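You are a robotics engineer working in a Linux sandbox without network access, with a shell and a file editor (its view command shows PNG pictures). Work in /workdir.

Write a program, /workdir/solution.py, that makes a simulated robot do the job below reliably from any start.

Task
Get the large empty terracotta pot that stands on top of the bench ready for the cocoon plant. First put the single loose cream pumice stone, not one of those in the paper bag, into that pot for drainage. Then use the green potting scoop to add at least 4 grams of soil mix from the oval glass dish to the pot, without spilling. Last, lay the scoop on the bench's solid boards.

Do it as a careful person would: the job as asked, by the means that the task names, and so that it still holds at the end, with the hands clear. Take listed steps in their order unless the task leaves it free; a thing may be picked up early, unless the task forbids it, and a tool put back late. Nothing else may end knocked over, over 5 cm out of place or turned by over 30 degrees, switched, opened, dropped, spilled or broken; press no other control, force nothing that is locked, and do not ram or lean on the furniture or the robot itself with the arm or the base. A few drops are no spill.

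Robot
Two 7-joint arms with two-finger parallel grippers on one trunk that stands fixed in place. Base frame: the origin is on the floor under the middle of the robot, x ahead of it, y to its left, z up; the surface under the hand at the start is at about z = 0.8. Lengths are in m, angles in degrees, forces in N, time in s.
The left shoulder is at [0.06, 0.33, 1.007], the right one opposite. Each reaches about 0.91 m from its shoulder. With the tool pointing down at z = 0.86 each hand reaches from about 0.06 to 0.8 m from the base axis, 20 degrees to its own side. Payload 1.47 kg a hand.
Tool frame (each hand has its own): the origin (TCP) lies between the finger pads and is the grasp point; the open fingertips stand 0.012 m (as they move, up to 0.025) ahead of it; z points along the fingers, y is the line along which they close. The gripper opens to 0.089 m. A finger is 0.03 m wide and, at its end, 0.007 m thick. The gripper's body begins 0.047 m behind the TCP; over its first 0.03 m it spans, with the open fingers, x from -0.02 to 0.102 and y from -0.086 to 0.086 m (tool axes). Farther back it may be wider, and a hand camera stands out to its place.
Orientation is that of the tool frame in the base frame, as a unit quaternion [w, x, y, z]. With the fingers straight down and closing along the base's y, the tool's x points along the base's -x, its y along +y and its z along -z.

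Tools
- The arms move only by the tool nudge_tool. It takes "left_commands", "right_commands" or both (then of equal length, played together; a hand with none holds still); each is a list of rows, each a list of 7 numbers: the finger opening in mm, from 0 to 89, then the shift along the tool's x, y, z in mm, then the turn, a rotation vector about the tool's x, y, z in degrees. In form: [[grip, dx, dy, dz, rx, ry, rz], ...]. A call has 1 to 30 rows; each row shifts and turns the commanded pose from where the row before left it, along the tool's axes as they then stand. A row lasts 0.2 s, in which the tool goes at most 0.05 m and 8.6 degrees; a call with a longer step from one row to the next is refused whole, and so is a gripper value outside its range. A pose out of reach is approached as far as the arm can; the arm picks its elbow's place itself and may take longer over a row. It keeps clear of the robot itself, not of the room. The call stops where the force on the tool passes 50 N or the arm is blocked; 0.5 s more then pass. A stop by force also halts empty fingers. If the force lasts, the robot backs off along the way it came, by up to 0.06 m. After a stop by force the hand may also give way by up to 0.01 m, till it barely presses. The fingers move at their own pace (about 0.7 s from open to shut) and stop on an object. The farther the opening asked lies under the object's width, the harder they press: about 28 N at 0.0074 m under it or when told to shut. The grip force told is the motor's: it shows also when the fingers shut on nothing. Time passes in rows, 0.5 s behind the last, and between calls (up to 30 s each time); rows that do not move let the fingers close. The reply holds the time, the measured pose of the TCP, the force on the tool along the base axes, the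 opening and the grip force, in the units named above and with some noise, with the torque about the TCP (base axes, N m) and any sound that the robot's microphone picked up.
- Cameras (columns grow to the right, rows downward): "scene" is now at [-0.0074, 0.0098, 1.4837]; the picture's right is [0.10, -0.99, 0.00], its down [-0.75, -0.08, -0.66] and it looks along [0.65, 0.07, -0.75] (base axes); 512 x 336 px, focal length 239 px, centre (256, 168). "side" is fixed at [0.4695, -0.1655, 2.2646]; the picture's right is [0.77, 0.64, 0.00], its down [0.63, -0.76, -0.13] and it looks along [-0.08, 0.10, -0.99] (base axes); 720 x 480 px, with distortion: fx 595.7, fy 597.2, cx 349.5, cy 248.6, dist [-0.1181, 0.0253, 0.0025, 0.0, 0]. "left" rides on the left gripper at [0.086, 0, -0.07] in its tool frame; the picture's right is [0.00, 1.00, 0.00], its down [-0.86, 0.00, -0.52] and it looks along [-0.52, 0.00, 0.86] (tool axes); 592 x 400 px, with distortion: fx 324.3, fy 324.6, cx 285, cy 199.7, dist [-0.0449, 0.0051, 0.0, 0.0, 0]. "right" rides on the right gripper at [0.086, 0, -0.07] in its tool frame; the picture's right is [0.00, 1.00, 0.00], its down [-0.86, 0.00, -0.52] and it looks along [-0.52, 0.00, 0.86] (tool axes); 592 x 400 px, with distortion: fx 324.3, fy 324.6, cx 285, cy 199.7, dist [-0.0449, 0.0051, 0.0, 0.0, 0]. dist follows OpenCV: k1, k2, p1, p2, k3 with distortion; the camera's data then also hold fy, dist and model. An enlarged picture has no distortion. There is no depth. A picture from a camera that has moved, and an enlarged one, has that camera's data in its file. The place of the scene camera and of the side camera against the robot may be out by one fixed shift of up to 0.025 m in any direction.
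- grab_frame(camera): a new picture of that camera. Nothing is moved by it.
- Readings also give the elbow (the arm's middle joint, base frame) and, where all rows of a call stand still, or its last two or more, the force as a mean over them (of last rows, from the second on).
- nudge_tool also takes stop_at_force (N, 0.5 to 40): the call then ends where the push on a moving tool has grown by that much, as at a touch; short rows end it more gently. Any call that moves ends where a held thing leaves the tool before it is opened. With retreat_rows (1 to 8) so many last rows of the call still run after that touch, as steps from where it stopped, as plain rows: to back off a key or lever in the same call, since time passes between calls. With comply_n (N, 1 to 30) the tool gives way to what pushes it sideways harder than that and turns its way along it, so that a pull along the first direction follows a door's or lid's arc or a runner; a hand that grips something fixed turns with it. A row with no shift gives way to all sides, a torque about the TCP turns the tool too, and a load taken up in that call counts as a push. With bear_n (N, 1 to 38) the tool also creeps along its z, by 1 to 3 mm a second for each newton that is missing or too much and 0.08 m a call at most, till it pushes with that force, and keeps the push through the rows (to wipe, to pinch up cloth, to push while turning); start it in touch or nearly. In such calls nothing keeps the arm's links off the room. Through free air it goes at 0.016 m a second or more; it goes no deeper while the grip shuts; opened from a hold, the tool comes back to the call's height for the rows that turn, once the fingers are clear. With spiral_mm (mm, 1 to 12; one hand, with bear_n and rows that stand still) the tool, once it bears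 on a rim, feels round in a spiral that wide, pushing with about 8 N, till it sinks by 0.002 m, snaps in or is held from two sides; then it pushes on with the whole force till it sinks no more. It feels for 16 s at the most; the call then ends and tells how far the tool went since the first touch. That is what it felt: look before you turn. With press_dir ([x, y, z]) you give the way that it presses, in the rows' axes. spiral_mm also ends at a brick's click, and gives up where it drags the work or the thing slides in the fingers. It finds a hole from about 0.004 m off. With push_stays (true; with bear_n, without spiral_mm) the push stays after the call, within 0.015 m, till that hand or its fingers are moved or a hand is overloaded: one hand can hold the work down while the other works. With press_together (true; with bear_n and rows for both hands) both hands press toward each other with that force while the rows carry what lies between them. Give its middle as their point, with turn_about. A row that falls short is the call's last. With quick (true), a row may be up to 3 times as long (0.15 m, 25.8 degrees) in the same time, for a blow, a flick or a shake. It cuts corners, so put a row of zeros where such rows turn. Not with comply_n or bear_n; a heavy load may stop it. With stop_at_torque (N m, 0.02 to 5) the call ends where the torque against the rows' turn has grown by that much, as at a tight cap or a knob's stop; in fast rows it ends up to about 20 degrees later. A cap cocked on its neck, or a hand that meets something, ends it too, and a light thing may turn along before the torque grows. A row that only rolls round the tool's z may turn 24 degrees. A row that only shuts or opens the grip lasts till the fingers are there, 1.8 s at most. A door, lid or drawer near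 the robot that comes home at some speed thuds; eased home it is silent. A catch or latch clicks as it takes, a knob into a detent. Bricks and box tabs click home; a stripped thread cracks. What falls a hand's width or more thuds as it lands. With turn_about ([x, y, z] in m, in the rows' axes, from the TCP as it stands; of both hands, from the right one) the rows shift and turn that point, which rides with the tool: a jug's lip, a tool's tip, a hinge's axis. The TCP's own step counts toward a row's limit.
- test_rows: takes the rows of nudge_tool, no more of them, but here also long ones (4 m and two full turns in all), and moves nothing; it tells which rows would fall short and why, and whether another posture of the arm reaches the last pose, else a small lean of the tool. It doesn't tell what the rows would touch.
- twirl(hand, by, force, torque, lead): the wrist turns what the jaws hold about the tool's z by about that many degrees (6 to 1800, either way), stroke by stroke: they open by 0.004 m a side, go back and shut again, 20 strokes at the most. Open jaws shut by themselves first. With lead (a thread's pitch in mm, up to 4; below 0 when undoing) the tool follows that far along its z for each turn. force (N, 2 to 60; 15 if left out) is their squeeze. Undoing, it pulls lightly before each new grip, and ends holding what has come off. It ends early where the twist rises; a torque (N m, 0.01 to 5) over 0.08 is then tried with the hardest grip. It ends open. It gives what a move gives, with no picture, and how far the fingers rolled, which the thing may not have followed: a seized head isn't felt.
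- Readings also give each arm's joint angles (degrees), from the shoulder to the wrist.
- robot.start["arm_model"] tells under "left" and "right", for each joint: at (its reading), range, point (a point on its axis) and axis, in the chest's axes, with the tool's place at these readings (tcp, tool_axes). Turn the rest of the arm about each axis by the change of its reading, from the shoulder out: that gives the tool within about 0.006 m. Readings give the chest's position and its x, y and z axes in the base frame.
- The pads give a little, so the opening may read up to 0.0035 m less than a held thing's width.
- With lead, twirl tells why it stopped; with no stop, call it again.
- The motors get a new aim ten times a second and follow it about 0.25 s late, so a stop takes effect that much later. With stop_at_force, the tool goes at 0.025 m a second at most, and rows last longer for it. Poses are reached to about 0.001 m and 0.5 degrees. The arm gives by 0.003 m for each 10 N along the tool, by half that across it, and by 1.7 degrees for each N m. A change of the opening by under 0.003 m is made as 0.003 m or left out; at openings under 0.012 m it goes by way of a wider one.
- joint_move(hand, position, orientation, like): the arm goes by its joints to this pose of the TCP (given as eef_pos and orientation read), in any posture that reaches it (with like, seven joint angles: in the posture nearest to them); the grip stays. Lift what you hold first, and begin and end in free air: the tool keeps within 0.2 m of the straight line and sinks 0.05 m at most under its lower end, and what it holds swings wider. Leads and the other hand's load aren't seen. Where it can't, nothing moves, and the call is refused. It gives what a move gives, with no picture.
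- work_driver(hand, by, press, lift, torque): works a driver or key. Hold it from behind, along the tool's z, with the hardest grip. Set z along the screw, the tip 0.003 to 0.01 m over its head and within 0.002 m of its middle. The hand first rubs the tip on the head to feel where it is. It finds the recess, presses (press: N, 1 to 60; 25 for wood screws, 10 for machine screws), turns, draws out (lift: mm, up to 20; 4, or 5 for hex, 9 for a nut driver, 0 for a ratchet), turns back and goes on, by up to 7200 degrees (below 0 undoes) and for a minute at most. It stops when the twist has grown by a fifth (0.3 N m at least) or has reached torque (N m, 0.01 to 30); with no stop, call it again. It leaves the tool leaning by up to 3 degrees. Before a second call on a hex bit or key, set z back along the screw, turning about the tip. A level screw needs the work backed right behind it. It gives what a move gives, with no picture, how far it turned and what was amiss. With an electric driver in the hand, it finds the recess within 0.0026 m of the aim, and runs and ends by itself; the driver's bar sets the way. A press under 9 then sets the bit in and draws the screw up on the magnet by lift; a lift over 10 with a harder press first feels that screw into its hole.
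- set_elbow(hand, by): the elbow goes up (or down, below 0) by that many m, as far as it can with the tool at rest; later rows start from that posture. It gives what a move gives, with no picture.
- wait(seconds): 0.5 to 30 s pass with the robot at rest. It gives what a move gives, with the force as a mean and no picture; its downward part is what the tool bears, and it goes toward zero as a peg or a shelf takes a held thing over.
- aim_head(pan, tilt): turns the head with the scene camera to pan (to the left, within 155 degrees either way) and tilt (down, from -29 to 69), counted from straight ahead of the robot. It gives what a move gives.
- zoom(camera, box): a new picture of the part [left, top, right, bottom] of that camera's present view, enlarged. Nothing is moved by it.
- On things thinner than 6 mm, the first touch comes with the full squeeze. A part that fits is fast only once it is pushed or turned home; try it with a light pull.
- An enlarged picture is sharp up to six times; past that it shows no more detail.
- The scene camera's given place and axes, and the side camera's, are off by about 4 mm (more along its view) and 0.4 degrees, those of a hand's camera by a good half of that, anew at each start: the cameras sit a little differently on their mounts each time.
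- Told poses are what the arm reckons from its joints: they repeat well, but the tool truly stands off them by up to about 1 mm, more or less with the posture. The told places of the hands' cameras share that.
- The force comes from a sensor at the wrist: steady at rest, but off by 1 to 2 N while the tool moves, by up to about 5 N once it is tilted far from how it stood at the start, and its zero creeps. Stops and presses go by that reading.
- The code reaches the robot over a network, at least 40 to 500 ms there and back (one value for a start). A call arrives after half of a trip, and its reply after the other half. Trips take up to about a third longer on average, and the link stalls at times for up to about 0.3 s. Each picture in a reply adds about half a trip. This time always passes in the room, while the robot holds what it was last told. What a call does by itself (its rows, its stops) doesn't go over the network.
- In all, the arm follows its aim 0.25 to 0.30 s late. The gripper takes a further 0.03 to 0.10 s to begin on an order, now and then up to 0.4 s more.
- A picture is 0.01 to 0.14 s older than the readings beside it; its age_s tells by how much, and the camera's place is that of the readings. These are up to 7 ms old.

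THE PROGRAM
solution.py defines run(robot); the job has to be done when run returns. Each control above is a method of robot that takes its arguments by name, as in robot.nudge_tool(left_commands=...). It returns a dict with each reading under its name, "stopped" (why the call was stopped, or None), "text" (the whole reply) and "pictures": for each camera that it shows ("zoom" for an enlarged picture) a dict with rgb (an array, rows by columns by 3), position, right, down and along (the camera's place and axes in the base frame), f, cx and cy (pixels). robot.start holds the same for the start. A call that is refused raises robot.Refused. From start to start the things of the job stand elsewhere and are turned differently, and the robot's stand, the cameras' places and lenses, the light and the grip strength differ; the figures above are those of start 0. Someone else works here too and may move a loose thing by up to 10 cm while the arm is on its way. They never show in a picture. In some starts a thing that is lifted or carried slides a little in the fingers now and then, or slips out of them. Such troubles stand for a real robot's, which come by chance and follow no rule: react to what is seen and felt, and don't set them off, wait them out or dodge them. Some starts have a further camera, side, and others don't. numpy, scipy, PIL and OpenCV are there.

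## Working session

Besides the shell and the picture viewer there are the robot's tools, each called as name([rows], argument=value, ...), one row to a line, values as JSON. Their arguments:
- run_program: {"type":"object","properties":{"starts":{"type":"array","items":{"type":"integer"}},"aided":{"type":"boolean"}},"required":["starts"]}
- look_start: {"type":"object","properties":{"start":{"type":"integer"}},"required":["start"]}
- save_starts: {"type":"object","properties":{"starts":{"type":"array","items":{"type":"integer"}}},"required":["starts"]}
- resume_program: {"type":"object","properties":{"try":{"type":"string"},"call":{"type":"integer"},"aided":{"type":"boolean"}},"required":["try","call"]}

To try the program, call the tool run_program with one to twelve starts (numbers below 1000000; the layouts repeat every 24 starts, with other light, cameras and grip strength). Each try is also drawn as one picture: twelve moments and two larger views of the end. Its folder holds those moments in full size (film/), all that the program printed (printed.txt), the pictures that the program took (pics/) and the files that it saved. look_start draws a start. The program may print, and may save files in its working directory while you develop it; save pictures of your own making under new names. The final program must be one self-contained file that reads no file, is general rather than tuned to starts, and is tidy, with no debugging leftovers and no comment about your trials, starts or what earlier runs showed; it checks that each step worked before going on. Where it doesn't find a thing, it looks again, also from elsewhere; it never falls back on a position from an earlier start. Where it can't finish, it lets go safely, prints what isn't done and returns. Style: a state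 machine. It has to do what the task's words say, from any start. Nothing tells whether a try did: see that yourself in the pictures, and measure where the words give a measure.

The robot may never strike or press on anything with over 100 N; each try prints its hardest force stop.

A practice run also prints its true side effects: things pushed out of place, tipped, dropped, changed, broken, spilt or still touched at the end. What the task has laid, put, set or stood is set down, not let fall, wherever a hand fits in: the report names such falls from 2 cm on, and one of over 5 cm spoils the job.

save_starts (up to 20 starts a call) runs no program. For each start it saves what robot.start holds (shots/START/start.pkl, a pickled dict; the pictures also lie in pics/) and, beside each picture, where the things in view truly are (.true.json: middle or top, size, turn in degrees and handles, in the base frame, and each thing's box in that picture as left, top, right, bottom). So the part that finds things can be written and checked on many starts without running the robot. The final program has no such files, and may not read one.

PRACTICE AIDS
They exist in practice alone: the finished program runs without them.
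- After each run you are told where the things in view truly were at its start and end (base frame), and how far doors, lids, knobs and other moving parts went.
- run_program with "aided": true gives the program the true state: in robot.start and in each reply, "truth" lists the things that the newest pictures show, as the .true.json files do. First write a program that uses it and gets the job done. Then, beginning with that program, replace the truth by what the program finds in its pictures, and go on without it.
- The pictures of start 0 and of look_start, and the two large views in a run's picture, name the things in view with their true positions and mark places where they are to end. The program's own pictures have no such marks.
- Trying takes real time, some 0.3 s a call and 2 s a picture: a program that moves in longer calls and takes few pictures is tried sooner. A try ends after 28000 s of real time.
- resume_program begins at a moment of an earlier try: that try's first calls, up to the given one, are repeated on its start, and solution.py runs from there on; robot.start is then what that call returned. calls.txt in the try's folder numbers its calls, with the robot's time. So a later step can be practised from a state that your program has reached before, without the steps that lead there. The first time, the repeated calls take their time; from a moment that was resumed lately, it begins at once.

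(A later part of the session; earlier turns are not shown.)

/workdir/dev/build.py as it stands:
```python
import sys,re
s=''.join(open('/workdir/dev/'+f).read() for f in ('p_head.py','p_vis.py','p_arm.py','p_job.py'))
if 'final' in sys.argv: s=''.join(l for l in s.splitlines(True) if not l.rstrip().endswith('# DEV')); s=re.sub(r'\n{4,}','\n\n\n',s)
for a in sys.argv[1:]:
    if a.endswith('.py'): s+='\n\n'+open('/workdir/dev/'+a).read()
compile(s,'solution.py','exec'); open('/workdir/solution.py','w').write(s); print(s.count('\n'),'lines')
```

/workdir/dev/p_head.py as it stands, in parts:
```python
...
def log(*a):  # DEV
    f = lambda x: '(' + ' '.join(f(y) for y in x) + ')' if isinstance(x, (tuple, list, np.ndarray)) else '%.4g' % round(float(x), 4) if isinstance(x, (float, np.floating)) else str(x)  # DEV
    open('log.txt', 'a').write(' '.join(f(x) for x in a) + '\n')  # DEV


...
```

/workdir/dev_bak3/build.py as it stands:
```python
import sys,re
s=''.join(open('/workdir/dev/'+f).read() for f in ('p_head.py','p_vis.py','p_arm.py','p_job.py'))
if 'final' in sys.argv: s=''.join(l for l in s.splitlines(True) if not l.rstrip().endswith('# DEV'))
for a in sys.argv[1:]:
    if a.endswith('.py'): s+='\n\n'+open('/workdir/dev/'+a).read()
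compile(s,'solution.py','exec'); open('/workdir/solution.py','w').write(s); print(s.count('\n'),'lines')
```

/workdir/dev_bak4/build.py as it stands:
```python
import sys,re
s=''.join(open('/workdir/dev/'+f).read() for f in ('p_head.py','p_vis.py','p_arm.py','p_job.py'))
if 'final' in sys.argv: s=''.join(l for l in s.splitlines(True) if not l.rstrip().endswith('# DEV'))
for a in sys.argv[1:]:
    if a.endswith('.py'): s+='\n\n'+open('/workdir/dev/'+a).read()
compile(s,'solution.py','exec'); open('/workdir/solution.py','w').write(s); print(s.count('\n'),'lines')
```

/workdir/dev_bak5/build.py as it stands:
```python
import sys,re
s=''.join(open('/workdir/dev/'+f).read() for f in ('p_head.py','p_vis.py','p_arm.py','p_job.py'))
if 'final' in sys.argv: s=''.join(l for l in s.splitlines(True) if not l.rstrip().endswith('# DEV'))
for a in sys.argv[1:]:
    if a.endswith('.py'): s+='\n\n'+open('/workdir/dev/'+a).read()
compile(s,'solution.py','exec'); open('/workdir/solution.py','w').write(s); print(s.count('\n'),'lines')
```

View /tmp/s430.png

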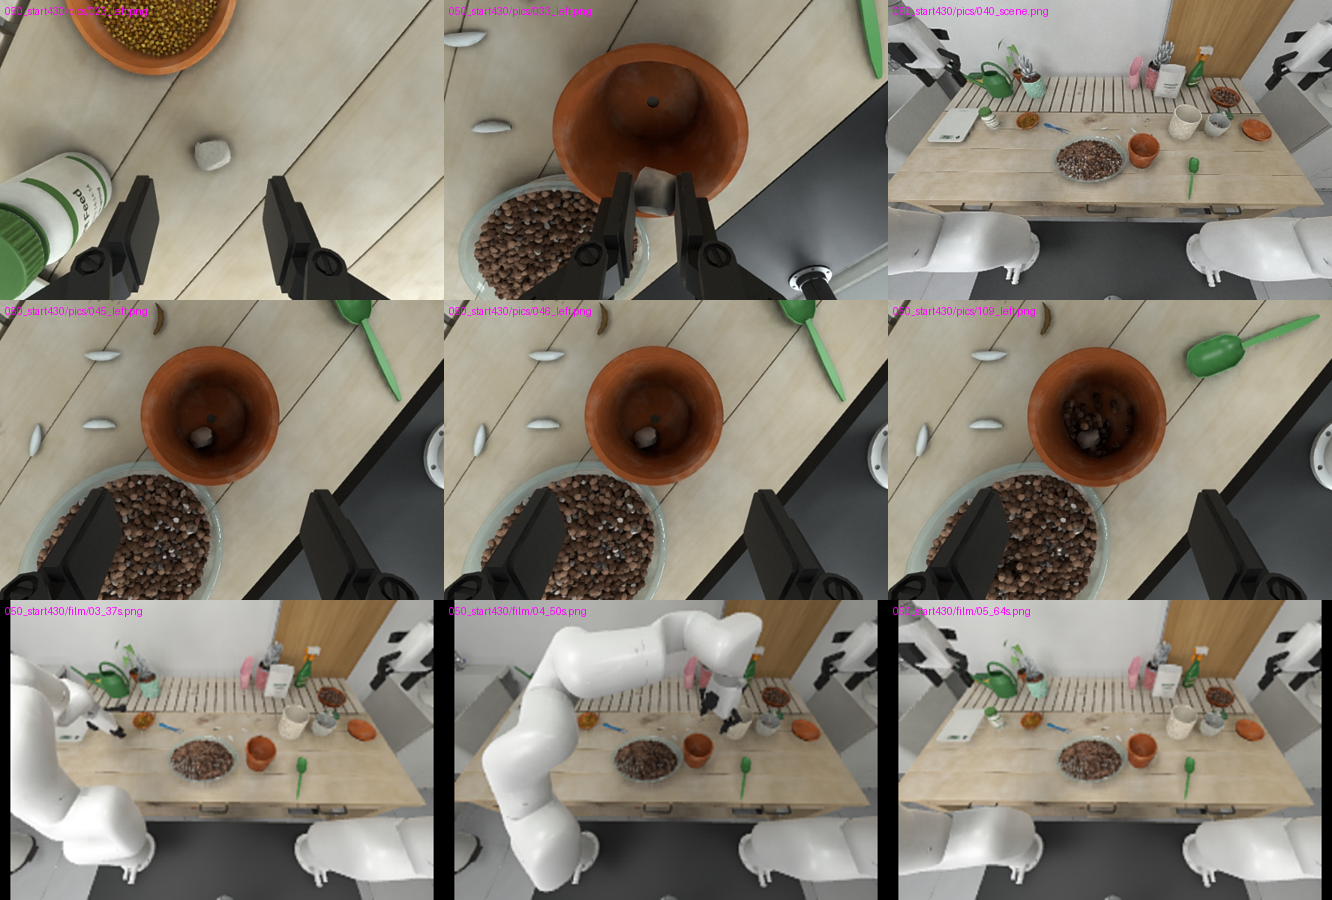

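```bash
cd /workdir; cat > /tmp/potmoves.py <<'E'
import re,glob,numpy as np
for f in sorted(glob.glob('runs/*/log.txt')):
    state=None; last=None; laststate=None; t=0; lt=0; lasthand=None
    for l in open(f):
        if l.startswith('=='): state=l.split()[1]
        m=re.match(r'\s+(nudge|joint) t ([\d.]+) (\w+) \(([-\d.e ]+)\)',l)
        if m: t=float(m[2]); hand=(m[3],m[4])
        m=re.match(r'pot ([\d.]+) \(([-\d.e]+) ([-\d.e]+)',l)
        if m and float(m[1])>0.4:
            p=np.array([float(m[2]),float(m[3])])
            if last is not None and state!='align_head' and np.linalg.norm(p-last)>0.02:
                print(f.split('/')[1],laststate,lt,'->',state,t,np.round(p-last,3),m[1],lasthand,hand)
            last=p; laststate=state; lt=t; lasthand=hand if t else None
E
python /tmp/potmoves.py; cat dev/p_arm.py
```

```text
050_start430 place_stone 44.4 -> survey 53.1 [0.01  0.028] 0.8177 ('left', '0.3962 -0.1495 0.9631') ('left', '0.4413 0.4987 1.16')
# ---------------------------------------------------------------- the robot

class Kinematics:
    """One arm's joints, to find postures with the elbow up and every joint well inside its range."""

    def __init__(self, start, side):
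        model = start["arm_model"][side]
        chest = Pose(start["chest position"], np.transpose(start["chest axes"]))
        self.home = np.radians(model["at"])
        self.low, self.high = np.radians(model["range"]).T
        self.points = chest.apply(model["point"])
        self.axes = np.array(model["axis"]) @ chest.R.T
        self.axes /= np.linalg.norm(self.axes, axis=1, keepdims=True)
        self.tool = chest @ Pose(model["tcp"], Rotation.from_matrix(np.transpose(model["tool_axes"])).as_matrix())

    def forward(self, joints):
        frame, points, axes = Pose(np.zeros(3), np.eye(3)), [], []
        turns = Rotation.from_rotvec(self.axes * (joints - self.home)[:, None]).as_matrix()
        for point, axis, R in zip(self.points, self.axes, turns):
            points.append(frame.apply(point))
            axes.append(frame.R @ axis)
            frame = frame @ Pose(point - R @ point, R)
        return frame @ self.tool, np.array(points), np.array(axes)

    def _descend(self, goal, joints, steps=70):
        for step in range(steps):
            tool, points, axes = self.forward(joints)
            error = np.r_[goal.p - tool.p, 0.3 * Rotation.from_matrix(goal.R @ tool.R.T).as_rotvec()]
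            jacobian = np.vstack([np.cross(axes, tool.p - points).T, 0.3 * axes.T])
            inverse = jacobian.T @ np.linalg.inv(jacobian @ jacobian.T + 1e-4 * np.eye(6))
            change = inverse @ error
            if step < steps - 10:
                strain = (2 * joints - self.low - self.high) / (self.high - self.low)
                wish = -2.0 * strain ** 7 - 0.05 * strain
                wish[:3] += 2.0 * np.cross(axes[:3], points[3] - points[:3])[:, 2]
                change += 0.3 * (wish - inverse @ jacobian @ wish)
            joints = np.clip(joints + change / max(1.0, 4 * np.abs(change).max()), self.low, self.high)
        return joints, np.linalg.norm(error), points[3, 2]

    def solve(self, goal, present):
        """A good posture (degrees) that reaches the goal, or None."""
        present, postures = np.radians(present), []
        for wrist in (-130, 0, 130):
            joints, error, elbow = self._descend(goal, np.radians([20, 0, 0, 90, 0, 90, wrist]))
            margin = np.minimum(joints - self.low, self.high - joints).min()
            if error < 0.002 and margin > 0.1 and elbow > 1.04:
                cost = 3 * max(0.0, 0.5 - margin) - 3 * elbow + 0.05 * np.abs(joints - present).sum()
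                postures.append((cost, np.degrees(joints).tolist()))
        return min(postures)[1] if postures else None


class Link:
    """The robot's controls, with the newest readings."""

    def __init__(self, robot):
        self.robot, self.readings = robot, dict(robot.start)

    def call(self, control, **arguments):
        try:
            reply = getattr(self.robot, control)(**arguments)
        except self.robot.Refused as refusal:
            raise Refusal(f"{control} was refused: {refusal}") from refusal
        self.readings.update(reply)
        if reply.get('truth'): log('  truth', *[(t['name'][:5], t['centre'], t['yaw'], t['tilt']) for t in (reply['truth']['things'] if isinstance(reply['truth'], dict) else reply['truth']) if t['name'] in ('pumice stone', 'large terracotta pot', 'green potting scoop', 'oval glass dish')])  # DEV
        return reply


class Hand:
    def __init__(self, link, side):
        self.link, self.side = link, side
        self.kinematics = Kinematics(link.robot.start, side)
        self.shoulder = self.kinematics.points[1]
        self.outward = 1.0 if side == "left" else -1.0
        self.opening, self.taken_at = WIDE_OPEN, None

    @property
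    def pose(self):
        w, x, y, z = self.link.readings[f"{self.side}_orientation"]
        return Pose(self.link.readings[f"{self.side}_eef_pos"], Rotation.from_quat([x, y, z, w]).as_matrix())

    @property
    def width(self):
        return self.link.readings[f"{self.side}_width"]

    @property
    def joints(self):
        return self.link.readings[f"{self.side}_joint angles"]

    @property
    def holds(self):
        return self.opening == 0 and self.width > 0.003

    def look(self):
        return View(self.link.call("grab_frame", camera=self.side)["pictures"][self.side])

    def posture(self, pose):
        return self.kinematics.solve(pose, self.joints)

    def reaches(self, pose, top=TRAVEL_Z):
        """Whether the arm can take the pose, and come down to it from the height top."""
        return bool(self.posture(pose) and (pose.p[2] >= top or self.posture(pose.raised(top - pose.p[2]))))

    def reachable(self, poses, top=TRAVEL_Z):
        """The first of the poses that the arm reaches."""
        for pose in poses:
            if self.reaches(pose, top):
                return pose
        raise Setback(f"the place is out of the {self.side} hand's reach")

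    def _rows(self, poses, step, spin):
        rows, last = [], self.pose
        for pose in poses:
            start, way = last, last.inverse() @ pose
            twist = Rotation.from_matrix(way.R).as_rotvec(degrees=True)
            count = int(max(np.linalg.norm(way.p) / step, np.linalg.norm(twist) / spin)) + 1
            for share in np.arange(1, count + 1) / count:
                now = start @ Pose(share * way.p, Rotation.from_rotvec(share * twist, degrees=True).as_matrix())
                shift = (last.inverse() @ now).p
                rows.append([1000.0 * self.opening, *(1000 * shift).tolist(), *(twist / count).tolist()])
                last = now
        return rows

    def _play(self, rows, **options):
        held = self.holds
        for first in range(0, len(rows), 30):
            commands = {f"{self.side}_commands": rows[first:first + 30]}
            stopped = self.link.call("nudge_tool", **commands, **options)["stopped"]
            r = self.link.readings; log('  nudge t', r['time_s'], self.side, self.pose.p, 'w', self.width, 'F', r[self.side + '_force'], np.round(r[self.side + '_joint angles']), stopped)  # DEV
            if held and not self.holds:
                raise Setback(f"the {self.side} hand lost what it held")
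            if stopped:
                return stopped
        return None

    def move(self, *poses, step=0.03, spin=7.0):
        """Go through the poses along straight lines, by at most step and spin in 0.2 s."""
        stopped = self._play(self._rows(poses, step, spin))
        if stopped or np.linalg.norm(self.pose.p - poses[-1].p) > 0.012:
            raise Setback(f"the {self.side} hand fell short: {stopped or 'out of reach'}")

    def feel(self, *poses, force):
        """Go slowly through the poses till the hand meets something; tells whether it did."""
        return bool(self._play(self._rows(poses, 0.004, 3.0), stop_at_force=force))

    def grip(self, opening):
        self.opening = opening
        self._play([[1000.0 * opening] + [0.0] * 6])

    def take(self):
        self.taken_at = self.pose
        self.grip(0.0)

    def put_back(self):
        """Lower what the hand holds where it was taken, till it touches, and let go."""
        if self.holds:
            self.carry(self.taken_at.raised(CARRY_Z - BENCH_Z))
            self.feel(self.taken_at.raised(-0.01), force=2.5)
            self.grip(self.width + 0.025)

    def rise(self, z=TRAVEL_Z):
        """Go straight up to z, as far as the arm allows."""
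        if self.pose.p[2] < z - 0.01:
            self._play(self._rows([self.pose.raised(z - self.pose.p[2])], 0.03, 7.0))

    def _swing(self, pose, joints):
        held = self.holds
        x, y, z, w = Rotation.from_matrix(pose.R).as_quat().tolist()
        reply = self.link.call("joint_move", hand=self.side, position=pose.p.tolist(), orientation=[w, x, y, z],
                               like=joints)
        r = self.link.readings; log('  joint t', r['time_s'], self.side, self.pose.p, 'w', self.width, np.round(r[self.side + '_joint angles']), reply['stopped'])  # DEV
        if reply["stopped"] or held and not self.holds:
            raise Setback(f"the {self.side} hand's move was cut short: {reply['stopped'] or 'it lost what it held'}")

    def travel(self, pose):
        """Go by the joints, well above the bench, into a good posture; then down to the pose."""
        self.rise()
        above = pose.raised(max(0.0, TRAVEL_Z - pose.p[2]))
        joints = self.posture(above)
        if joints is None:
            raise Setback(f"the place is out of the {self.side} hand's reach")
        try:
            self._swing(above, joints)
        except Refusal:
            log('!! refused')  # DEV
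            self.link.call("set_elbow", hand=self.side, by=0.2)
            self.move(above)
        if above.p[2] > pose.p[2]:
            self.move(pose)

    def carry(self, pose):
        """Go straight to a pose, turning the way round that suits the wrist; if that falls short, by the joints."""
        ends, joints = (self.pose, pose), self.posture(pose)
        if joints:
            halfway = self.kinematics.forward(np.radians(np.add(self.joints, joints) / 2))[0]
            turned = [turn("z", heading_of(halfway.R[:, 1]) - heading_of(end.R[:, 1])) @ end.R for end in ends]
            midway = Pose((self.pose.p + pose.p) / 2, Rotation.from_matrix(turned).mean().as_matrix())
            log('carry', joints)  # DEV
            if stopped := self._play(self._rows([midway, pose], 0.03, 7.0)):
                raise Setback(f"the {self.side} hand was stopped on its way: {stopped}")
        if not self.pose.resembles(pose):
            log('!! carry fell short')  # DEV
            self.travel(pose)

    def park(self):
        aside = Pose([0.44, 0.5 * self.outward, 1.16], tool_axes(0.0))
        if np.linalg.norm(self.pose.p - aside.p) > 0.02:
            self.travel(aside)

    def over(self, place, z):
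        """A pose that has the camera right above a place, at height z, looking down at it."""
        away = heading_of(place - self.shoulder)
        turns = (tool_axes(away + swing, lean) for lean in (24, 12) for swing in (0, 40, -40, 80, -80))
        return self.reachable(Pose(at_height(place, z) - R @ CAMERA, R) for R in turns)


def grasp_from_above(place, heading, lean):
    """The tool's pose that has the shut fingers' tips all but touching a place on a level surface."""
    axes = tool_axes(heading, lean)
    fingertips = place + (0.002 + 0.015 * np.sin(np.radians(abs(lean)))) * UP
    return Pose(fingertips - axes @ [0.0, 0.0, FINGERTIPS], axes)


def hand_bulk(opening):
    """Outermost points of a hand, in its tool's frame."""
    finger, knuckle = opening / 2 + 0.007, 0.053 + 0.37 * opening
    half = [(0.015, finger, 0.02), (-0.015, finger, 0.02), (0.015, finger + 0.02, -0.01),
            (-0.015, finger + 0.02, -0.01), (0.02, knuckle, -0.047), (-0.02, knuckle, -0.047),
            (0.06, 0.03, -0.047), (0.102, 0.03, -0.047), *np.linspace((-0.067, 0.02, -0.075), (-0.12, 0.04, -0.2), 7)]
    return np.array(half + [(x, -y, z) for x, y, z in half])
```

```bash
cd /workdir/dev; python build.py final; cd ..; cmp solution.py dev/final_e.py && echo same; grep -nE "DEV|log\(|imwrite|open\(|truth|start [0-9]|pickle" solution.py; awk 'length>120' solution.py | wc -l; wc -l solution.py; python -m pyflakes solution.py 2>&1 | head; python -c "import ast;ast.parse(open('solution.py').read())"; sed -n 1,620p solution.py
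```

```text
1285 lines
same
168:        r, g, b = np.log(cv2.GaussianBlur(rgb, (0, 0), blur) + 5.0).transpose(2, 0, 1)
0
1285 solution.py
python3.13: No module named pyflakes
"""Put the pumice stone into the terracotta pot, add a scoop of soil mix, lay the scoop down.

The job is a state machine (class Job). The head camera finds things roughly; a hand camera
looks again just before each approach, and each step is checked before the next begins.
Lengths are in metres, angles in degrees, and places in the base frame.
"""
from collections import Counter
from contextlib import suppress
from itertools import product

import cv2
import numpy as np
from scipy import ndimage
from scipy.optimize import least_squares
from scipy.spatial.transform import Rotation

UP = np.array([0.0, 0.0, 1.0])

# The bench, and the part of it that is searched.
BENCH_Z = 0.8
WORK_MIDDLE, WORK_HALF = np.array([0.45, 0.0, BENCH_Z]), (0.32, 0.72)
RIGHT_REACH_Y = 0.45  # the right hand gets no farther to the left
TALLEST_CLUTTER = 0.12
GRASP_MARGINS = (0.02, 0.008, 0.0)  # between a hand and clutter: ample, usual, least
SHIFT_MARGIN = 0.05  # the same, while it moves low over the boards

# The stone, the pot (its profile gives heights and outer radii) and the dish with the soil.
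STONE_MIDDLE = 0.011  # over what it lies on
POT_PROFILE = np.array([(0.0, 0.044), (0.078, 0.0575), (0.08, 0.0615), (0.098, 0.063)])
POT_FLOOR_Z, POT_RIM_Z, POT_RADIUS = BENCH_Z + 0.004, BENCH_Z + 0.098, 0.063
SOIL_Z, SOIL_HALF_AXES = BENCH_Z + 0.04, np.array([0.14, 0.092, 0.0])
DISH_RIM_Z, DISH_HALF_AXES = BENCH_Z + 0.052, np.array([0.16, 0.112, 0.0])

# The scoop. Its frame lies at the middle of its length: x toward the bowl's tip, z out of the bowl.
HANDLE_EDGE = [(-0.095, 0.0015), (-0.085, 0.0035), (-0.07, 0.005), (-0.035, 0.0055), (0.02, 0.0038)]
BOWL_EDGE = [(0.0205, 0.006), (0.024, 0.0135), (0.04, 0.021), (0.078, 0.021), (0.09, 0.017), (0.095, 0.007)]
SCOOP_TIP = np.array([0.095, 0.0, 0.0])
SCOOP_REST_Z, SCOOP_REST_PITCH = BENCH_Z + 0.0112, 5.0
GREEN = 0.16  # the least Tones.green of its paint
# How far a guess at its pose may be out: along its x, y and z, and about them.
SLACK_ON_BOARDS = np.array([0.01, 0.01, 0.001, 1, 1, 6])
SLACK_IN_HAND = np.array([0.012, 0.002, 0.004, 3, 6, 1.5])

# Points of a hand, in its tool's frame, and openings of the fingers.
CAMERA, CAMERA_CORNER, KNUCKLES = np.array([(0.086, 0, -0.07), (0.102, 0, -0.047), (0, 0, -0.044)])
FINGERTIPS = 0.0245
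WIDE_OPEN, STONE_OPENING, SCOOP_OPENING = 0.089, 0.055, 0.034

# How things are held and carried. To dig, the hand stands nearly square to the scoop: the pads then
# hold the handle over their whole width, and the bowl's back stops it if it slides.
SCOOP_GRASP, SCOOP_LEANS = -0.003, (6, 12)  # the fingertips' x on the scoop, the hand's lean
SPARE_GRASPS, SPARE_LEANS = (-0.03, -0.05, -0.07), (19, 26, -4, -12)  # only to fetch it
SCOOP_HEADING = 120.0  # while digging and pouring
TRAVEL_Z = 1.05  # of an empty hand
CARRY_Z = 0.955  # of a held thing: just over all that stands on the boards
STROKES = [(0.823, 0.0), (0.82, 0.025), (0.82, -0.025)]  # through the soil: the tip's z, and how far aside

# The stone and the soil are measured by the area that they cover (square metres).
STONE_IN_POT = 2e-4
EMPTY = 0.3e-4  # of the scoop's bowl: less than one grain
ENOUGH = 11e-4  # of the scoop's bowl: about 8 g
ENOUGH_IN_POT = 20e-4  # of the pot's floor: over 5 g

# How often a state may be entered before the job is given up.
PATIENCE = 8
MORE_PATIENCE = {"find_stone": 12, "size_stone": 16, "pick_stone": 12, "survey": 24, "recover": 20}


class Setback(Exception):
    """A step did not go as planned; the job has to look again before it goes on."""


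class Refusal(Setback):
    """The robot refused a call, and nothing has moved."""


# ---------------------------------------------------------------- geometry

def turn(axis, degrees):
    return Rotation.from_euler(axis, degrees, degrees=True).as_matrix()


def toward(heading):
    return turn("z", heading)[:, 0]


def heading_of(vector):
    return float(np.degrees(np.arctan2(vector[1], vector[0])))


def pitch_of(direction):
    return float(np.degrees(np.arcsin(direction[2])))


def at_height(place, z):
    return np.array([place[0], place[1], z])


def apart(a, b):
    """The level distance between places."""
    return np.linalg.norm((a - b)[..., :2], axis=-1)


def grid(middle, half, step):
    """Level points, step apart, up to half (one length, or one for x and one for y) from middle."""
    xs, ys = (np.arange(-round(h / step), round(h / step) + 1) * step for h in np.broadcast_to(half, 2))
    return np.stack(np.meshgrid(xs, ys, [0.0], indexing="ij"), -1)[:, :, 0] + middle


class Pose:
    """A rigid frame: its origin p and its axes, the columns of R."""

    def __init__(self, p, R):
        self.p, self.R = np.array(p, float), np.array(R, float)

    def __matmul__(self, other):
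        return Pose(self.apply(other.p), self.R @ other.R)

    def apply(self, points):
        return np.asarray(points) @ self.R.T + self.p

    def inverse(self):
        return Pose(-self.R.T @ self.p, self.R.T)

    def raised(self, dz):
        return Pose(self.p + dz * UP, self.R)

    def resembles(self, other):
        return np.linalg.norm(self.p - other.p) < 0.015 and np.abs(self.R - other.R).max() < 0.08


def tool_axes(heading, lean=0.0):
    """Fingers down and the camera toward heading; lean swings the fingertips that way too."""
    return turn("z", heading + 180) @ np.diag([-1.0, 1.0, -1.0]) @ turn("y", lean)


def scoop_axes(heading, pitch, roll=0.0):
    return turn("z", heading) @ turn("y", -pitch) @ turn("x", roll)


def lying_scoop(place, heading):
    return Pose(at_height(place, SCOOP_REST_Z), scoop_axes(heading, SCOOP_REST_PITCH))


def oval_radius(frame, points, half_axes):
    """How far out the points lie in a level oval round the frame's origin: 1 at its edge."""
    return np.linalg.norm(frame.inverse().apply(points)[..., :2] / half_axes[:2], axis=-1)


def outline(edge, spacing=0.002):
    """Evenly spaced points round a flat, symmetric shape, given one of its halves."""
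    corners = np.array(edge + [(s, -w) for s, w in edge[::-1]] + edge[:1])
    along = np.r_[0, np.cumsum(np.linalg.norm(np.diff(corners, axis=0), axis=1))]
    marks = np.arange(0, along[-1], spacing)
    return np.stack([np.interp(marks, along, corners[:, 0]), np.interp(marks, along, corners[:, 1]), 0 * marks], 1)


CIRCLE = np.array([toward(a) for a in range(0, 360, 10)])
SCOOP_OUTLINE = outline(HANDLE_EDGE + BOWL_EDGE)


# ---------------------------------------------------------------- pictures

class Tones:
    """Logarithmic colour measures, which shade and exposure hardly change."""

    def __init__(self, rgb, blur=1.0):
        r, g, b = np.log(cv2.GaussianBlur(rgb, (0, 0), blur) + 5.0).transpose(2, 0, 1)
        self.light = (r + g + b) / 3
        self.red = r - g
        self.yellow = r - b
        self.green = np.minimum(g - (r + b) / 2, 2 * (g - np.maximum(r, b)) + 0.2)


class View:
    """A picture with its camera."""

    def __init__(self, picture):
        self.rgb = np.asarray(picture["rgb"], np.float32)
        self.eye = np.array(picture["position"], float)
        self.axes = np.array([picture["right"], picture["down"], picture["along"]], float)
        self.focal = np.array([picture["f"], picture.get("fy", picture["f"])], float)
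        self.centre = np.array([picture["cx"], picture["cy"]], float) - 0.5
        self.radial = np.array(picture.get("dist", (0.0, 0.0)), float)[:2]

    def _bulge(self, xy):
        r2 = np.minimum((xy ** 2).sum(-1, keepdims=True), 3.0)
        return 1 + self.radial[0] * r2 + self.radial[1] * r2 ** 2

    def pixels(self, points):
        local = (np.asarray(points) - self.eye) @ self.axes.T
        xy = local[..., :2] / np.maximum(local[..., 2:], 1e-3)
        return xy * self._bulge(xy) * self.focal + self.centre

    def rays(self, pixels):
        xy = seen = (np.asarray(pixels, float) - self.centre) / self.focal
        for _ in range(5):
            xy = seen / self._bulge(xy)
        return xy @ self.axes[:2] + self.axes[2]

    def on_plane(self, pixels, z):
        rays = self.rays(pixels)
        return self.eye + rays * ((z - self.eye[2]) / np.minimum(rays[..., 2:], -0.05))

    def shows(self, pixels, margin=1):
        return ((pixels >= margin) & (pixels <= np.array(self.rgb.shape[1::-1]) - 1 - margin)).all(-1)


class Plan:
    """A view redrawn to scale on a level plane: rows run along x, columns along y."""

    def __init__(self, view, middle, half, step):
        self.step = step
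        self.points = grid(middle, half, step)
        self.corner = self.points[0, 0]
        pixels = view.pixels(self.points).astype(np.float32)
        self.seen = view.shows(pixels)
        self.rgb = cv2.remap(view.rgb, pixels, None, cv2.INTER_LINEAR, borderMode=cv2.BORDER_REPLICATE)

    def place(self, cells):
        return self.corner + np.asarray(cells) @ (self.step * np.eye(2, 3))

    def cell(self, places):
        return (np.asarray(places)[..., :2] - self.corner[:2]) / self.step

    def disc(self, radius):
        return cv2.getStructuringElement(cv2.MORPH_ELLIPSE, (2 * int(round(radius / self.step)) + 1,) * 2)

    def opened(self, mask, radius):
        return cv2.morphologyEx(mask.astype(np.uint8), cv2.MORPH_OPEN, self.disc(radius)) > 0

    def closed(self, mask, radius):
        return cv2.morphologyEx(mask.astype(np.uint8), cv2.MORPH_CLOSE, self.disc(radius)) > 0

    def within(self, place, radius):
        return apart(self.points, place) < radius

    def area(self, mask):
        return float(mask.sum()) * self.step ** 2

    def blobs(self, mask, least_area):
        labels, _ = ndimage.label(mask, np.ones((3, 3)))
        areas = np.bincount(labels.ravel()) * self.step ** 2
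        return [labels == k for k in np.flatnonzero(areas >= least_area) if k]


def spread(points):
    """The middle of a patch of points, its half axes (long, short) as an ellipse, and its long direction."""
    values, vectors = np.linalg.eigh(np.cov(points[:, :2].T))
    return points.mean(0), 2 * np.sqrt(np.maximum(values[::-1], 0)), np.r_[vectors[:, 1], 0.0]


def hull(mask):
    filled = np.zeros(mask.shape, np.uint8)
    cv2.fillConvexPoly(filled, cv2.convexHull(cv2.findNonZero(mask.astype(np.uint8))), 1)
    return filled > 0


def sample(image, cells):
    return ndimage.map_coordinates(image, np.moveaxis(cells, -1, 0), order=1, mode="nearest")


# ---------------------------------------------------------------- finding things

def closed_path(gain):
    """The column for each row of gain that sums highest, going round and never jumping."""
    count = len(gain)
    totals = [gain[0]]
    for k in range(1, 3 * count):
        totals.append(ndimage.maximum_filter1d(totals[-1], 3, mode="nearest") + gain[k % count])
    path = [int(totals[-1].argmax())]
    for total in totals[-2:count - 1:-1]:
        low = max(path[-1] - 1, 0)
        path.append(low + int(total[low:path[-1] + 2].argmax()))
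    return np.array(path[::-1][:count])


def stone_likeness(tones, cell, inner):
    """How well a closed, sharp, stone-sized edge on plain ground runs round cell (1 mm), and its middle.
    The edge is sought from the inner-th radius on: farther out, it cannot be that of one lit facet."""
    spokes = np.array([toward(a)[:2] for a in range(0, 360, 10)])
    radii = np.arange(4, 42)
    for _ in range(3):
        web = cell + spokes[:, None] * radii[:, None]
        light, yellow = sample(tones.light, web), sample(tones.yellow, web)
        edges = np.abs(np.gradient(light, axis=1)) + 2 * np.gradient(yellow, axis=1)
        rim = inner + closed_path(np.minimum(edges[:, inner:18], 0.1))
        cell = cell + 2 * (spokes * radii[rim, None]).mean(0)
    sharp = np.sort(np.minimum(edges[np.arange(len(rim)), rim], 0.06))[:18].mean()
    arcs = (np.arange(0, 36, 2)[:, None] + np.arange(28)) % 36  # a part of the ground may lie off the bench
    busy = np.median(edges[:, 26:].max(1)[arcs], axis=1) + np.median(np.abs(edges[:, :2]).max(1))
    ground = np.stack([0.3 * light[:, 24:].mean(1), yellow[:, 24:].mean(1)])[:, arcs]
    uneven = np.percentile(np.abs(ground - np.median(ground, axis=2, keepdims=True)).sum(0), 60, axis=1)
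    widths = radii[rim].reshape(2, -1).sum(0)
    misfit = np.abs(widths - np.clip(widths, 22, 36)).mean()
    brighter = np.median(light[:, :4]) - np.median(light[:, 24:])
    if sharp < 0.018 or not -0.4 < brighter < 0.5:
        return 0.0, cell
    return sharp / (0.02 + (busy + uneven).min()) / (1 + misfit), cell


def find_stones(view, middle, half, least):
    """Places on the bench that may be the stone, which is greyer than the wood; the likeliest first."""
    plan = Plan(view, at_height(middle, BENCH_Z + STONE_MIDDLE), half, 0.001)
    tones, yellow = Tones(plan.rgb, 1.0), Tones(plan.rgb, 4.0).yellow
    around = [np.roll(yellow, tuple((25 * toward(a)[:2]).astype(int)), (0, 1)) for a in range(0, 360, 30)]
    greyer = np.partition(around, 3, axis=0)[3] - yellow
    peaks = (greyer == ndimage.maximum_filter(greyer, 21)) & (greyer > 0.02) & plan.seen
    rated = [stone_likeness(tones, cell, inner) for cell, inner in product(np.argwhere(peaks), (3, 7))]
    rated.sort(key=lambda rating: -rating[0])
    return [plan.place(cell) for likeness, cell in rated if likeness >= least]


def find_stones_on_soil(view, dish):
    """Places in the dish where the soil surrounds a pale patch that is far larger than a grain."""
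    plan = Plan(view, at_height(dish.p, SOIL_Z + STONE_MIDDLE / 2), 0.2, 0.001)
    tones = Tones(plan.rgb, 1.0)
    soil = (oval_radius(dish, plan.points, SOIL_HALF_AXES) < 0.9) & plan.seen
    if not soil.any():
        return []
    pale = (tones.red < 0.6 * np.median(tones.red[soil])) & (tones.light > np.median(tones.light[soil]) + 0.2)
    patches = [patch for patch in plan.blobs(plan.opened(pale & plan.seen, 0.008), 2.5e-4)
               if plan.area(patch) < 9e-4 and soil[patch].mean() > 0.5]
    return [plan.points[patch].mean(0) for patch in sorted(patches, key=np.sum, reverse=True)]


def stone_heading(view, stone):
    """The heading of the stone's two long, flat sides, from its outline as seen from above."""
    plan = Plan(view, stone, 0.03, 0.00025)
    tones = Tones(plan.rgb, 1.5)
    spokes = np.array([toward(a) for a in range(0, 360, 2)])
    web = stone + spokes[:, None] * np.arange(0.008, 0.02, plan.step)[:, None]
    light, yellow = (np.gradient(sample(tone, plan.cell(web)), axis=1) for tone in (tones.light, tones.yellow))
    rim = web[np.arange(len(web)), closed_path(np.minimum(np.abs(light), 0.02) + 2 * yellow)]
    widths = ndimage.uniform_filter1d(np.ptp(rim @ spokes.T, axis=0), 9, mode="wrap")
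    return heading_of(spokes[widths.argmin()]) + 90


def find_pot(view, middle, half):
    """The place where most of the pot's silhouette borders on terracotta, or None."""
    red = Tones(view.rgb, 1.0).red
    outward = np.array([toward(a) for a in range(0, 360, 8)])
    heights, radii = BENCH_Z + POT_PROFILE[:, 0], POT_PROFILE[:, 1]
    scales = (view.eye[2] - POT_RIM_Z) / (view.eye[2] - heights)

    def agreement(places, gap):
        reach = ((places - view.eye) @ outward.T)[..., None] + radii
        level = (reach * scales).argmax(-1)
        sides = []
        for offset in (-gap, gap):
            points = places[:, None] + outward * (radii[level] + offset)[..., None]
            points[..., 2] = heights[level]
            pixels = view.pixels(points)
            sides.append(np.where(view.shows(pixels), sample(red, pixels[..., ::-1]), np.nan))
        inner, outer = sides
        return np.nan_to_num(np.clip((inner - np.maximum(outer, 0.15)) / 0.25, 0, 1) * (inner > 0.35)).mean(1)

    place = at_height(middle, POT_RIM_Z)
    for span, step, gap in ((half, 0.006, 0.007), (0.01, 0.001, 0.003)):
        places = grid(place, span, step).reshape(-1, 3)
        scores = agreement(places, gap)
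        if scores.max() < 0.3:
            return None
        near = (np.linalg.norm(places - places[scores.argmax()], axis=1) < 0.01) & (scores > 0.95 * scores.max())
        place = places[near].mean(0)
    return place


def best_match(plan, weights, shape, border, headings):
    """Where a flat shape covers most of weights, with least just outside it: score, place and heading."""
    reach = int((np.abs(shape).max() * 1.05 + border) / plan.step) + 1
    best = (-1.0, None, None)
    for heading in headings:
        inside = np.zeros((2 * reach + 1,) * 2, np.uint8)
        corners = (shape @ turn("z", heading).T)[:, 1::-1] / plan.step + reach
        cv2.fillPoly(inside, [np.round(corners).astype(np.int32)], 1)
        outside = cv2.dilate(inside, plan.disc(border)) - inside
        kernel = (inside / inside.sum() - outside / outside.sum()).astype(np.float32)
        scores = cv2.filter2D(weights.astype(np.float32), -1, kernel, borderType=cv2.BORDER_CONSTANT)
        if scores.max() > best[0]:
            best = (scores.max(), plan.place(np.unravel_index(scores.argmax(), scores.shape)), heading)
    return best


def find_dish(view, middle, half):
    """The oval of grainy, brown soil: its middle and the heading of its length, or None."""
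    plan = Plan(view, at_height(middle, SOIL_Z), half, 0.002)
    fine, smooth = Tones(plan.rgb, 1.0), Tones(plan.rgb, 3.0)
    grainy = cv2.GaussianBlur(np.abs(fine.light - smooth.light), (0, 0), 2)
    brown = smooth.red - np.median(smooth.red[plan.seen])
    soil = np.clip((grainy - 0.02) / 0.03, 0, 1) * np.clip(brown / 0.06, 0, 1) * (brown < 0.38) * plan.seen
    score, place, heading = best_match(plan, soil, CIRCLE * SOIL_HALF_AXES, 0.02, range(0, 180, 10))
    return Pose(place, turn("z", heading)) if score > 0.35 else None


def find_scoop(view, middle, half, likeness=0.58):
    """The green shape of the scoop, taken to lie on the boards within the right hand's reach, or None."""
    plan = Plan(view, at_height(middle, SCOOP_REST_Z), half, 0.002)
    green = (Tones(plan.rgb, 0.7).green > GREEN) & plan.seen & (plan.points[..., 1] < RIGHT_REACH_Y)
    score, place, heading = best_match(plan, green, SCOOP_OUTLINE, 0.016, range(0, 360, 5))
    return lying_scoop(place, heading) if score > likeness else None


def sight_scoop(view, near):
    """Points in line with the handle's end and with the bowl of a scoop that lies any way."""
    plan = Plan(view, at_height(near, SOIL_Z), 0.22, 0.001)
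    green = plan.closed((Tones(plan.rgb, 1.0).green > GREEN) & plan.seen, 0.004)
    sights = []
    for patch in plan.blobs(green, 10e-4):
        points = plan.points[patch]
        middle, (length, width), direction = spread(points)
        along = (points - middle) @ direction
        along *= np.sign((along ** 3).sum())
        if 1.5 * width < length < 0.16 and apart(middle, near) < 0.13:
            sights.append(np.array([points[along > along.max() - 0.003].mean(0), middle]))
    if not sights:
        raise Setback("the scoop is not there")
    return min(sights, key=lambda sight: apart(sight[1], near))


def triangulate_scoop(views, sights):
    """The scoop's pose from two sights of it, by cameras that stand apart across its length."""
    normals = [np.cross(*(sight - view.eye)) for view, sight in zip(views, sights)]
    axis = np.cross(*normals)
    axis *= np.sign(axis @ (sights[0][1] - sights[0][0])) / np.linalg.norm(axis)
    ray = sights[0][0] - views[0].eye
    end = views[0].eye + ray * (normals[1] @ (views[1].eye - views[0].eye)) / (normals[1] @ ray)
    if not BENCH_Z - 0.01 < end[2] < BENCH_Z + 0.2:
        raise Setback("it is not clear how the scoop lies")
    return Pose(end + SCOOP_TIP[0] * axis, scoop_axes(heading_of(axis), pitch_of(axis)))


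def fit_scoop(view, guesses, slack):
    """Lay the scoop's outline on the green edges in the view, from each of the guesses (the likeliest first).
    Slack tells how far they may be out. Gives the best pose and the share of the outline that fits."""
    green = (Tones(view.rgb, 1.0).green > GREEN).astype(np.uint8)
    green = cv2.morphologyEx(green, cv2.MORPH_OPEN, np.ones((3, 3)))
    depth = cv2.distanceTransform(green, cv2.DIST_L2, 5) - cv2.distanceTransform(1 - green, cv2.DIST_L2, 5)
    depth = cv2.GaussianBlur(depth, (0, 0), 1.0)

    def posed(guess, x):
        change = x * slack
        return guess @ Pose(change[:3], Rotation.from_rotvec(change[3:], degrees=True).as_matrix())

    def misses(scoop):
        points = scoop.apply(SCOOP_OUTLINE)
        pixels = view.pixels(points)
        metres = np.linalg.norm(points - view.eye, axis=1) / view.focal[0]
        return np.where(view.shows(pixels), sample(depth, pixels[:, ::-1]) * metres, 0.0015)

    def residuals(x, guess, scale):
        miss = misses(posed(guess, x)) / scale
        return np.r_[miss / np.sqrt(1 + miss ** 2), x]

    fits = {}
    for guess, slide in product(guesses, (0.0, -0.8, 0.8)):
        x = np.array([slide, 0, 0, 0, 0, 0])
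        for scale in (0.003, 0.001):
            fit = least_squares(residuals, x, args=(guess, scale), max_nfev=25)
            x = fit.x
        fits[posed(guess, x)] = fit.cost + 3 * (guess is not guesses[0])
    scoop = min(fits, key=fits.get)
    return scoop, float((np.abs(misses(scoop)) < 0.002).mean())


def soil_in_bowl(view, scoop, tool):
    """The area of the bowl that soil covers ahead of the fingers; what lies beyond the picture counts like its edge."""
    points = grid(np.array([0.058, 0.0, -0.005]), (0.033, 0.016), 0.001)
    pixels = view.pixels(scoop.apply(points))
    covered = sample(Tones(view.rgb, 1.0).green, pixels[..., ::-1]) < 0.5 * GREEN
    inside = np.abs(points[..., 1]) < np.interp(points[..., 0], *np.transpose(BOWL_EDGE)) - 0.004
    ahead = pixels[..., 1] < view.pixels(tool.apply([0.02, 0.0, FINGERTIPS]))[1]
    return float((covered & inside & ahead).sum()) * 0.001 ** 2


class PotFloor:
    """The floor of the pot, seen from above."""

    def __init__(self, view, pot):
        self.plan = Plan(view, at_height(pot, POT_FLOOR_Z + 0.008), 0.06, 0.0005)
        self.tones = Tones(self.plan.rgb, 2.5)
        self.floor = self.plan.within(pot, 0.045)

    def stone_area(self):
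        clay = np.median(self.tones.red[~self.floor])
        pale = (self.tones.red < 0.6 * clay) & (self.tones.light > np.median(self.tones.light[self.floor]))
        return self.plan.area(self.plan.opened(pale & self.floor, 0.006))

    def soil_area(self, before):
        """The area that has become duller and darker, against the pot's wall, since the earlier view."""
        duller = before.tones.red - self.tones.red + 0.3 * (before.tones.light - self.tones.light)
        soil = (duller - np.median(duller[~self.floor]) > 0.13) & self.floor
        return self.plan.area(self.plan.opened(soil, 0.002))


class Bench:
    """Where the solid boards lie bare and how tall the clutter may be, leaving out the given things."""

    def __init__(self, view, things):
        self.plan = plan = Plan(view, WORK_MIDDLE, (0.35, 0.8), 0.003)
        without_seams = cv2.medianBlur(cv2.morphologyEx(plan.rgb, cv2.MORPH_CLOSE, np.ones((3, 1))), 5)
        tones = Tones(without_seams, 0.8)
        middle = plan.within(WORK_MIDDLE, 0.5) & (np.abs(plan.points[..., 0] - WORK_MIDDLE[0]) < 0.15)
        light, red, yellow = (t - np.median(t[middle]) for t in (tones.light, tones.red, tones.yellow))
        edge = sum(np.hypot(*np.gradient(t)) for t in (light, 2 * yellow))
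        plain = (edge < 0.035) & (light > -0.6) & (np.abs(red) < 0.1) & (np.abs(yellow) < 0.18) & plan.seen
        boards, covered = self._wide_parts(plain), np.zeros(plain.shape, np.uint8)
        for points in things:
            cells = plan.cell(view.on_plane(view.pixels(points), BENCH_Z))
            cv2.fillConvexPoly(covered, cv2.convexHull(cells[:, ::-1].astype(np.int32)), 1)
        top, far = hull(boards), plan.points[..., 0] > WORK_MIDDLE[0]
        covered = top & (cv2.dilate(covered, plan.disc(0.021)) > 0)
        between = self._wide_parts(plain | covered) & ~far  # farther off, the things may hide the foot of clutter
        bare = plan.closed(boards | covered | between, 0.006)
        self.room = ndimage.distance_transform_edt(bare) * plan.step
        clutter = plan.opened(~bare & (top | far), 0.018)
        bulk = ndimage.maximum_filter(ndimage.distance_transform_edt(clutter), 15) * plan.step
        self.heights = np.minimum(3 * bulk, TALLEST_CLUTTER) * clutter

    def _wide_parts(self, mask):
        wide = self.plan.blobs(self.plan.opened(self.plan.closed(mask, 0.003), 0.021), 0.03)
        if not wide:
            raise Setback("the bench's boards are not in view")
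        return np.any(wide, axis=0)

    def room_at(self, points):
        return sample(self.room, self.plan.cell(points))

    def surrounds(self, place):
        return (self.room_at(place + 0.035 * CIRCLE) > 0).mean() > 0.45

    def height_at(self, points, margin):
        return sample(self.heights, self.plan.cell(points[:, None] + margin * CIRCLE[::4])).max(1)


# ---------------------------------------------------------------- the robot

class Kinematics:
    """One arm's joints, to find postures with the elbow up and every joint well inside its range."""

    def __init__(self, start, side):
        model = start["arm_model"][side]
        chest = Pose(start["chest position"], np.transpose(start["chest axes"]))
        self.home = np.radians(model["at"])
        self.low, self.high = np.radians(model["range"]).T
        self.points = chest.apply(model["point"])
        self.axes = np.array(model["axis"]) @ chest.R.T
        self.axes /= np.linalg.norm(self.axes, axis=1, keepdims=True)
        self.tool = chest @ Pose(model["tcp"], Rotation.from_matrix(np.transpose(model["tool_axes"])).as_matrix())

    def forward(self, joints):
        frame, points, axes = Pose(np.zeros(3), np.eye(3)), [], []
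        turns = Rotation.from_rotvec(self.axes * (joints - self.home)[:, None]).as_matrix()
        for point, axis, R in zip(self.points, self.axes, turns):
            points.append(frame.apply(point))
            axes.append(frame.R @ axis)
            frame = frame @ Pose(point - R @ point, R)
        return frame @ self.tool, np.array(points), np.array(axes)

    def _descend(self, goal, joints, steps=70):
        for step in range(steps):
            tool, points, axes = self.forward(joints)
            error = np.r_[goal.p - tool.p, 0.3 * Rotation.from_matrix(goal.R @ tool.R.T).as_rotvec()]
            jacobian = np.vstack([np.cross(axes, tool.p - points).T, 0.3 * axes.T])
            inverse = jacobian.T @ np.linalg.inv(jacobian @ jacobian.T + 1e-4 * np.eye(6))
            change = inverse @ error
            if step < steps - 10:
                strain = (2 * joints - self.low - self.high) / (self.high - self.low)
                wish = -2.0 * strain ** 7 - 0.05 * strain
                wish[:3] += 2.0 * np.cross(axes[:3], points[3] - points[:3])[:, 2]
                change += 0.3 * (wish - inverse @ jacobian @ wish)
            joints = np.clip(joints + change / max(1.0, 4 * np.abs(change).max()), self.low, self.high)
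        return joints, np.linalg.norm(error), points[3, 2]

    def solve(self, goal, present):
        """A good posture (degrees) that reaches the goal, or None."""
        present, postures = np.radians(present), []
        for wrist in (-130, 0, 130):
            joints, error, elbow = self._descend(goal, np.radians([20, 0, 0, 90, 0, 90, wrist]))
            margin = np.minimum(joints - self.low, self.high - joints).min()
            if error < 0.002 and margin > 0.1 and elbow > 1.04:
                cost = 3 * max(0.0, 0.5 - margin) - 3 * elbow + 0.05 * np.abs(joints - present).sum()
                postures.append((cost, np.degrees(joints).tolist()))
        return min(postures)[1] if postures else None


class Link:
    """The robot's controls, with the newest readings."""

    def __init__(self, robot):
        self.robot, self.readings = robot, dict(robot.start)

    def call(self, control, **arguments):
        try:
            reply = getattr(self.robot, control)(**arguments)
        except self.robot.Refused as refusal:
            raise Refusal(f"{control} was refused: {refusal}") from refusal
        self.readings.update(reply)
        return reply


class Hand:
    def __init__(self, link, side):
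        self.link, self.side = link, side
        self.kinematics = Kinematics(link.robot.start, side)
        self.shoulder = self.kinematics.points[1]
        self.outward = 1.0 if side == "left" else -1.0
        self.opening, self.taken_at = WIDE_OPEN, None

    @property
    def pose(self):
        w, x, y, z = self.link.readings[f"{self.side}_orientation"]
        return Pose(self.link.readings[f"{self.side}_eef_pos"], Rotation.from_quat([x, y, z, w]).as_matrix())

    @property
    def width(self):
        return self.link.readings[f"{self.side}_width"]

    @property
    def joints(self):
```

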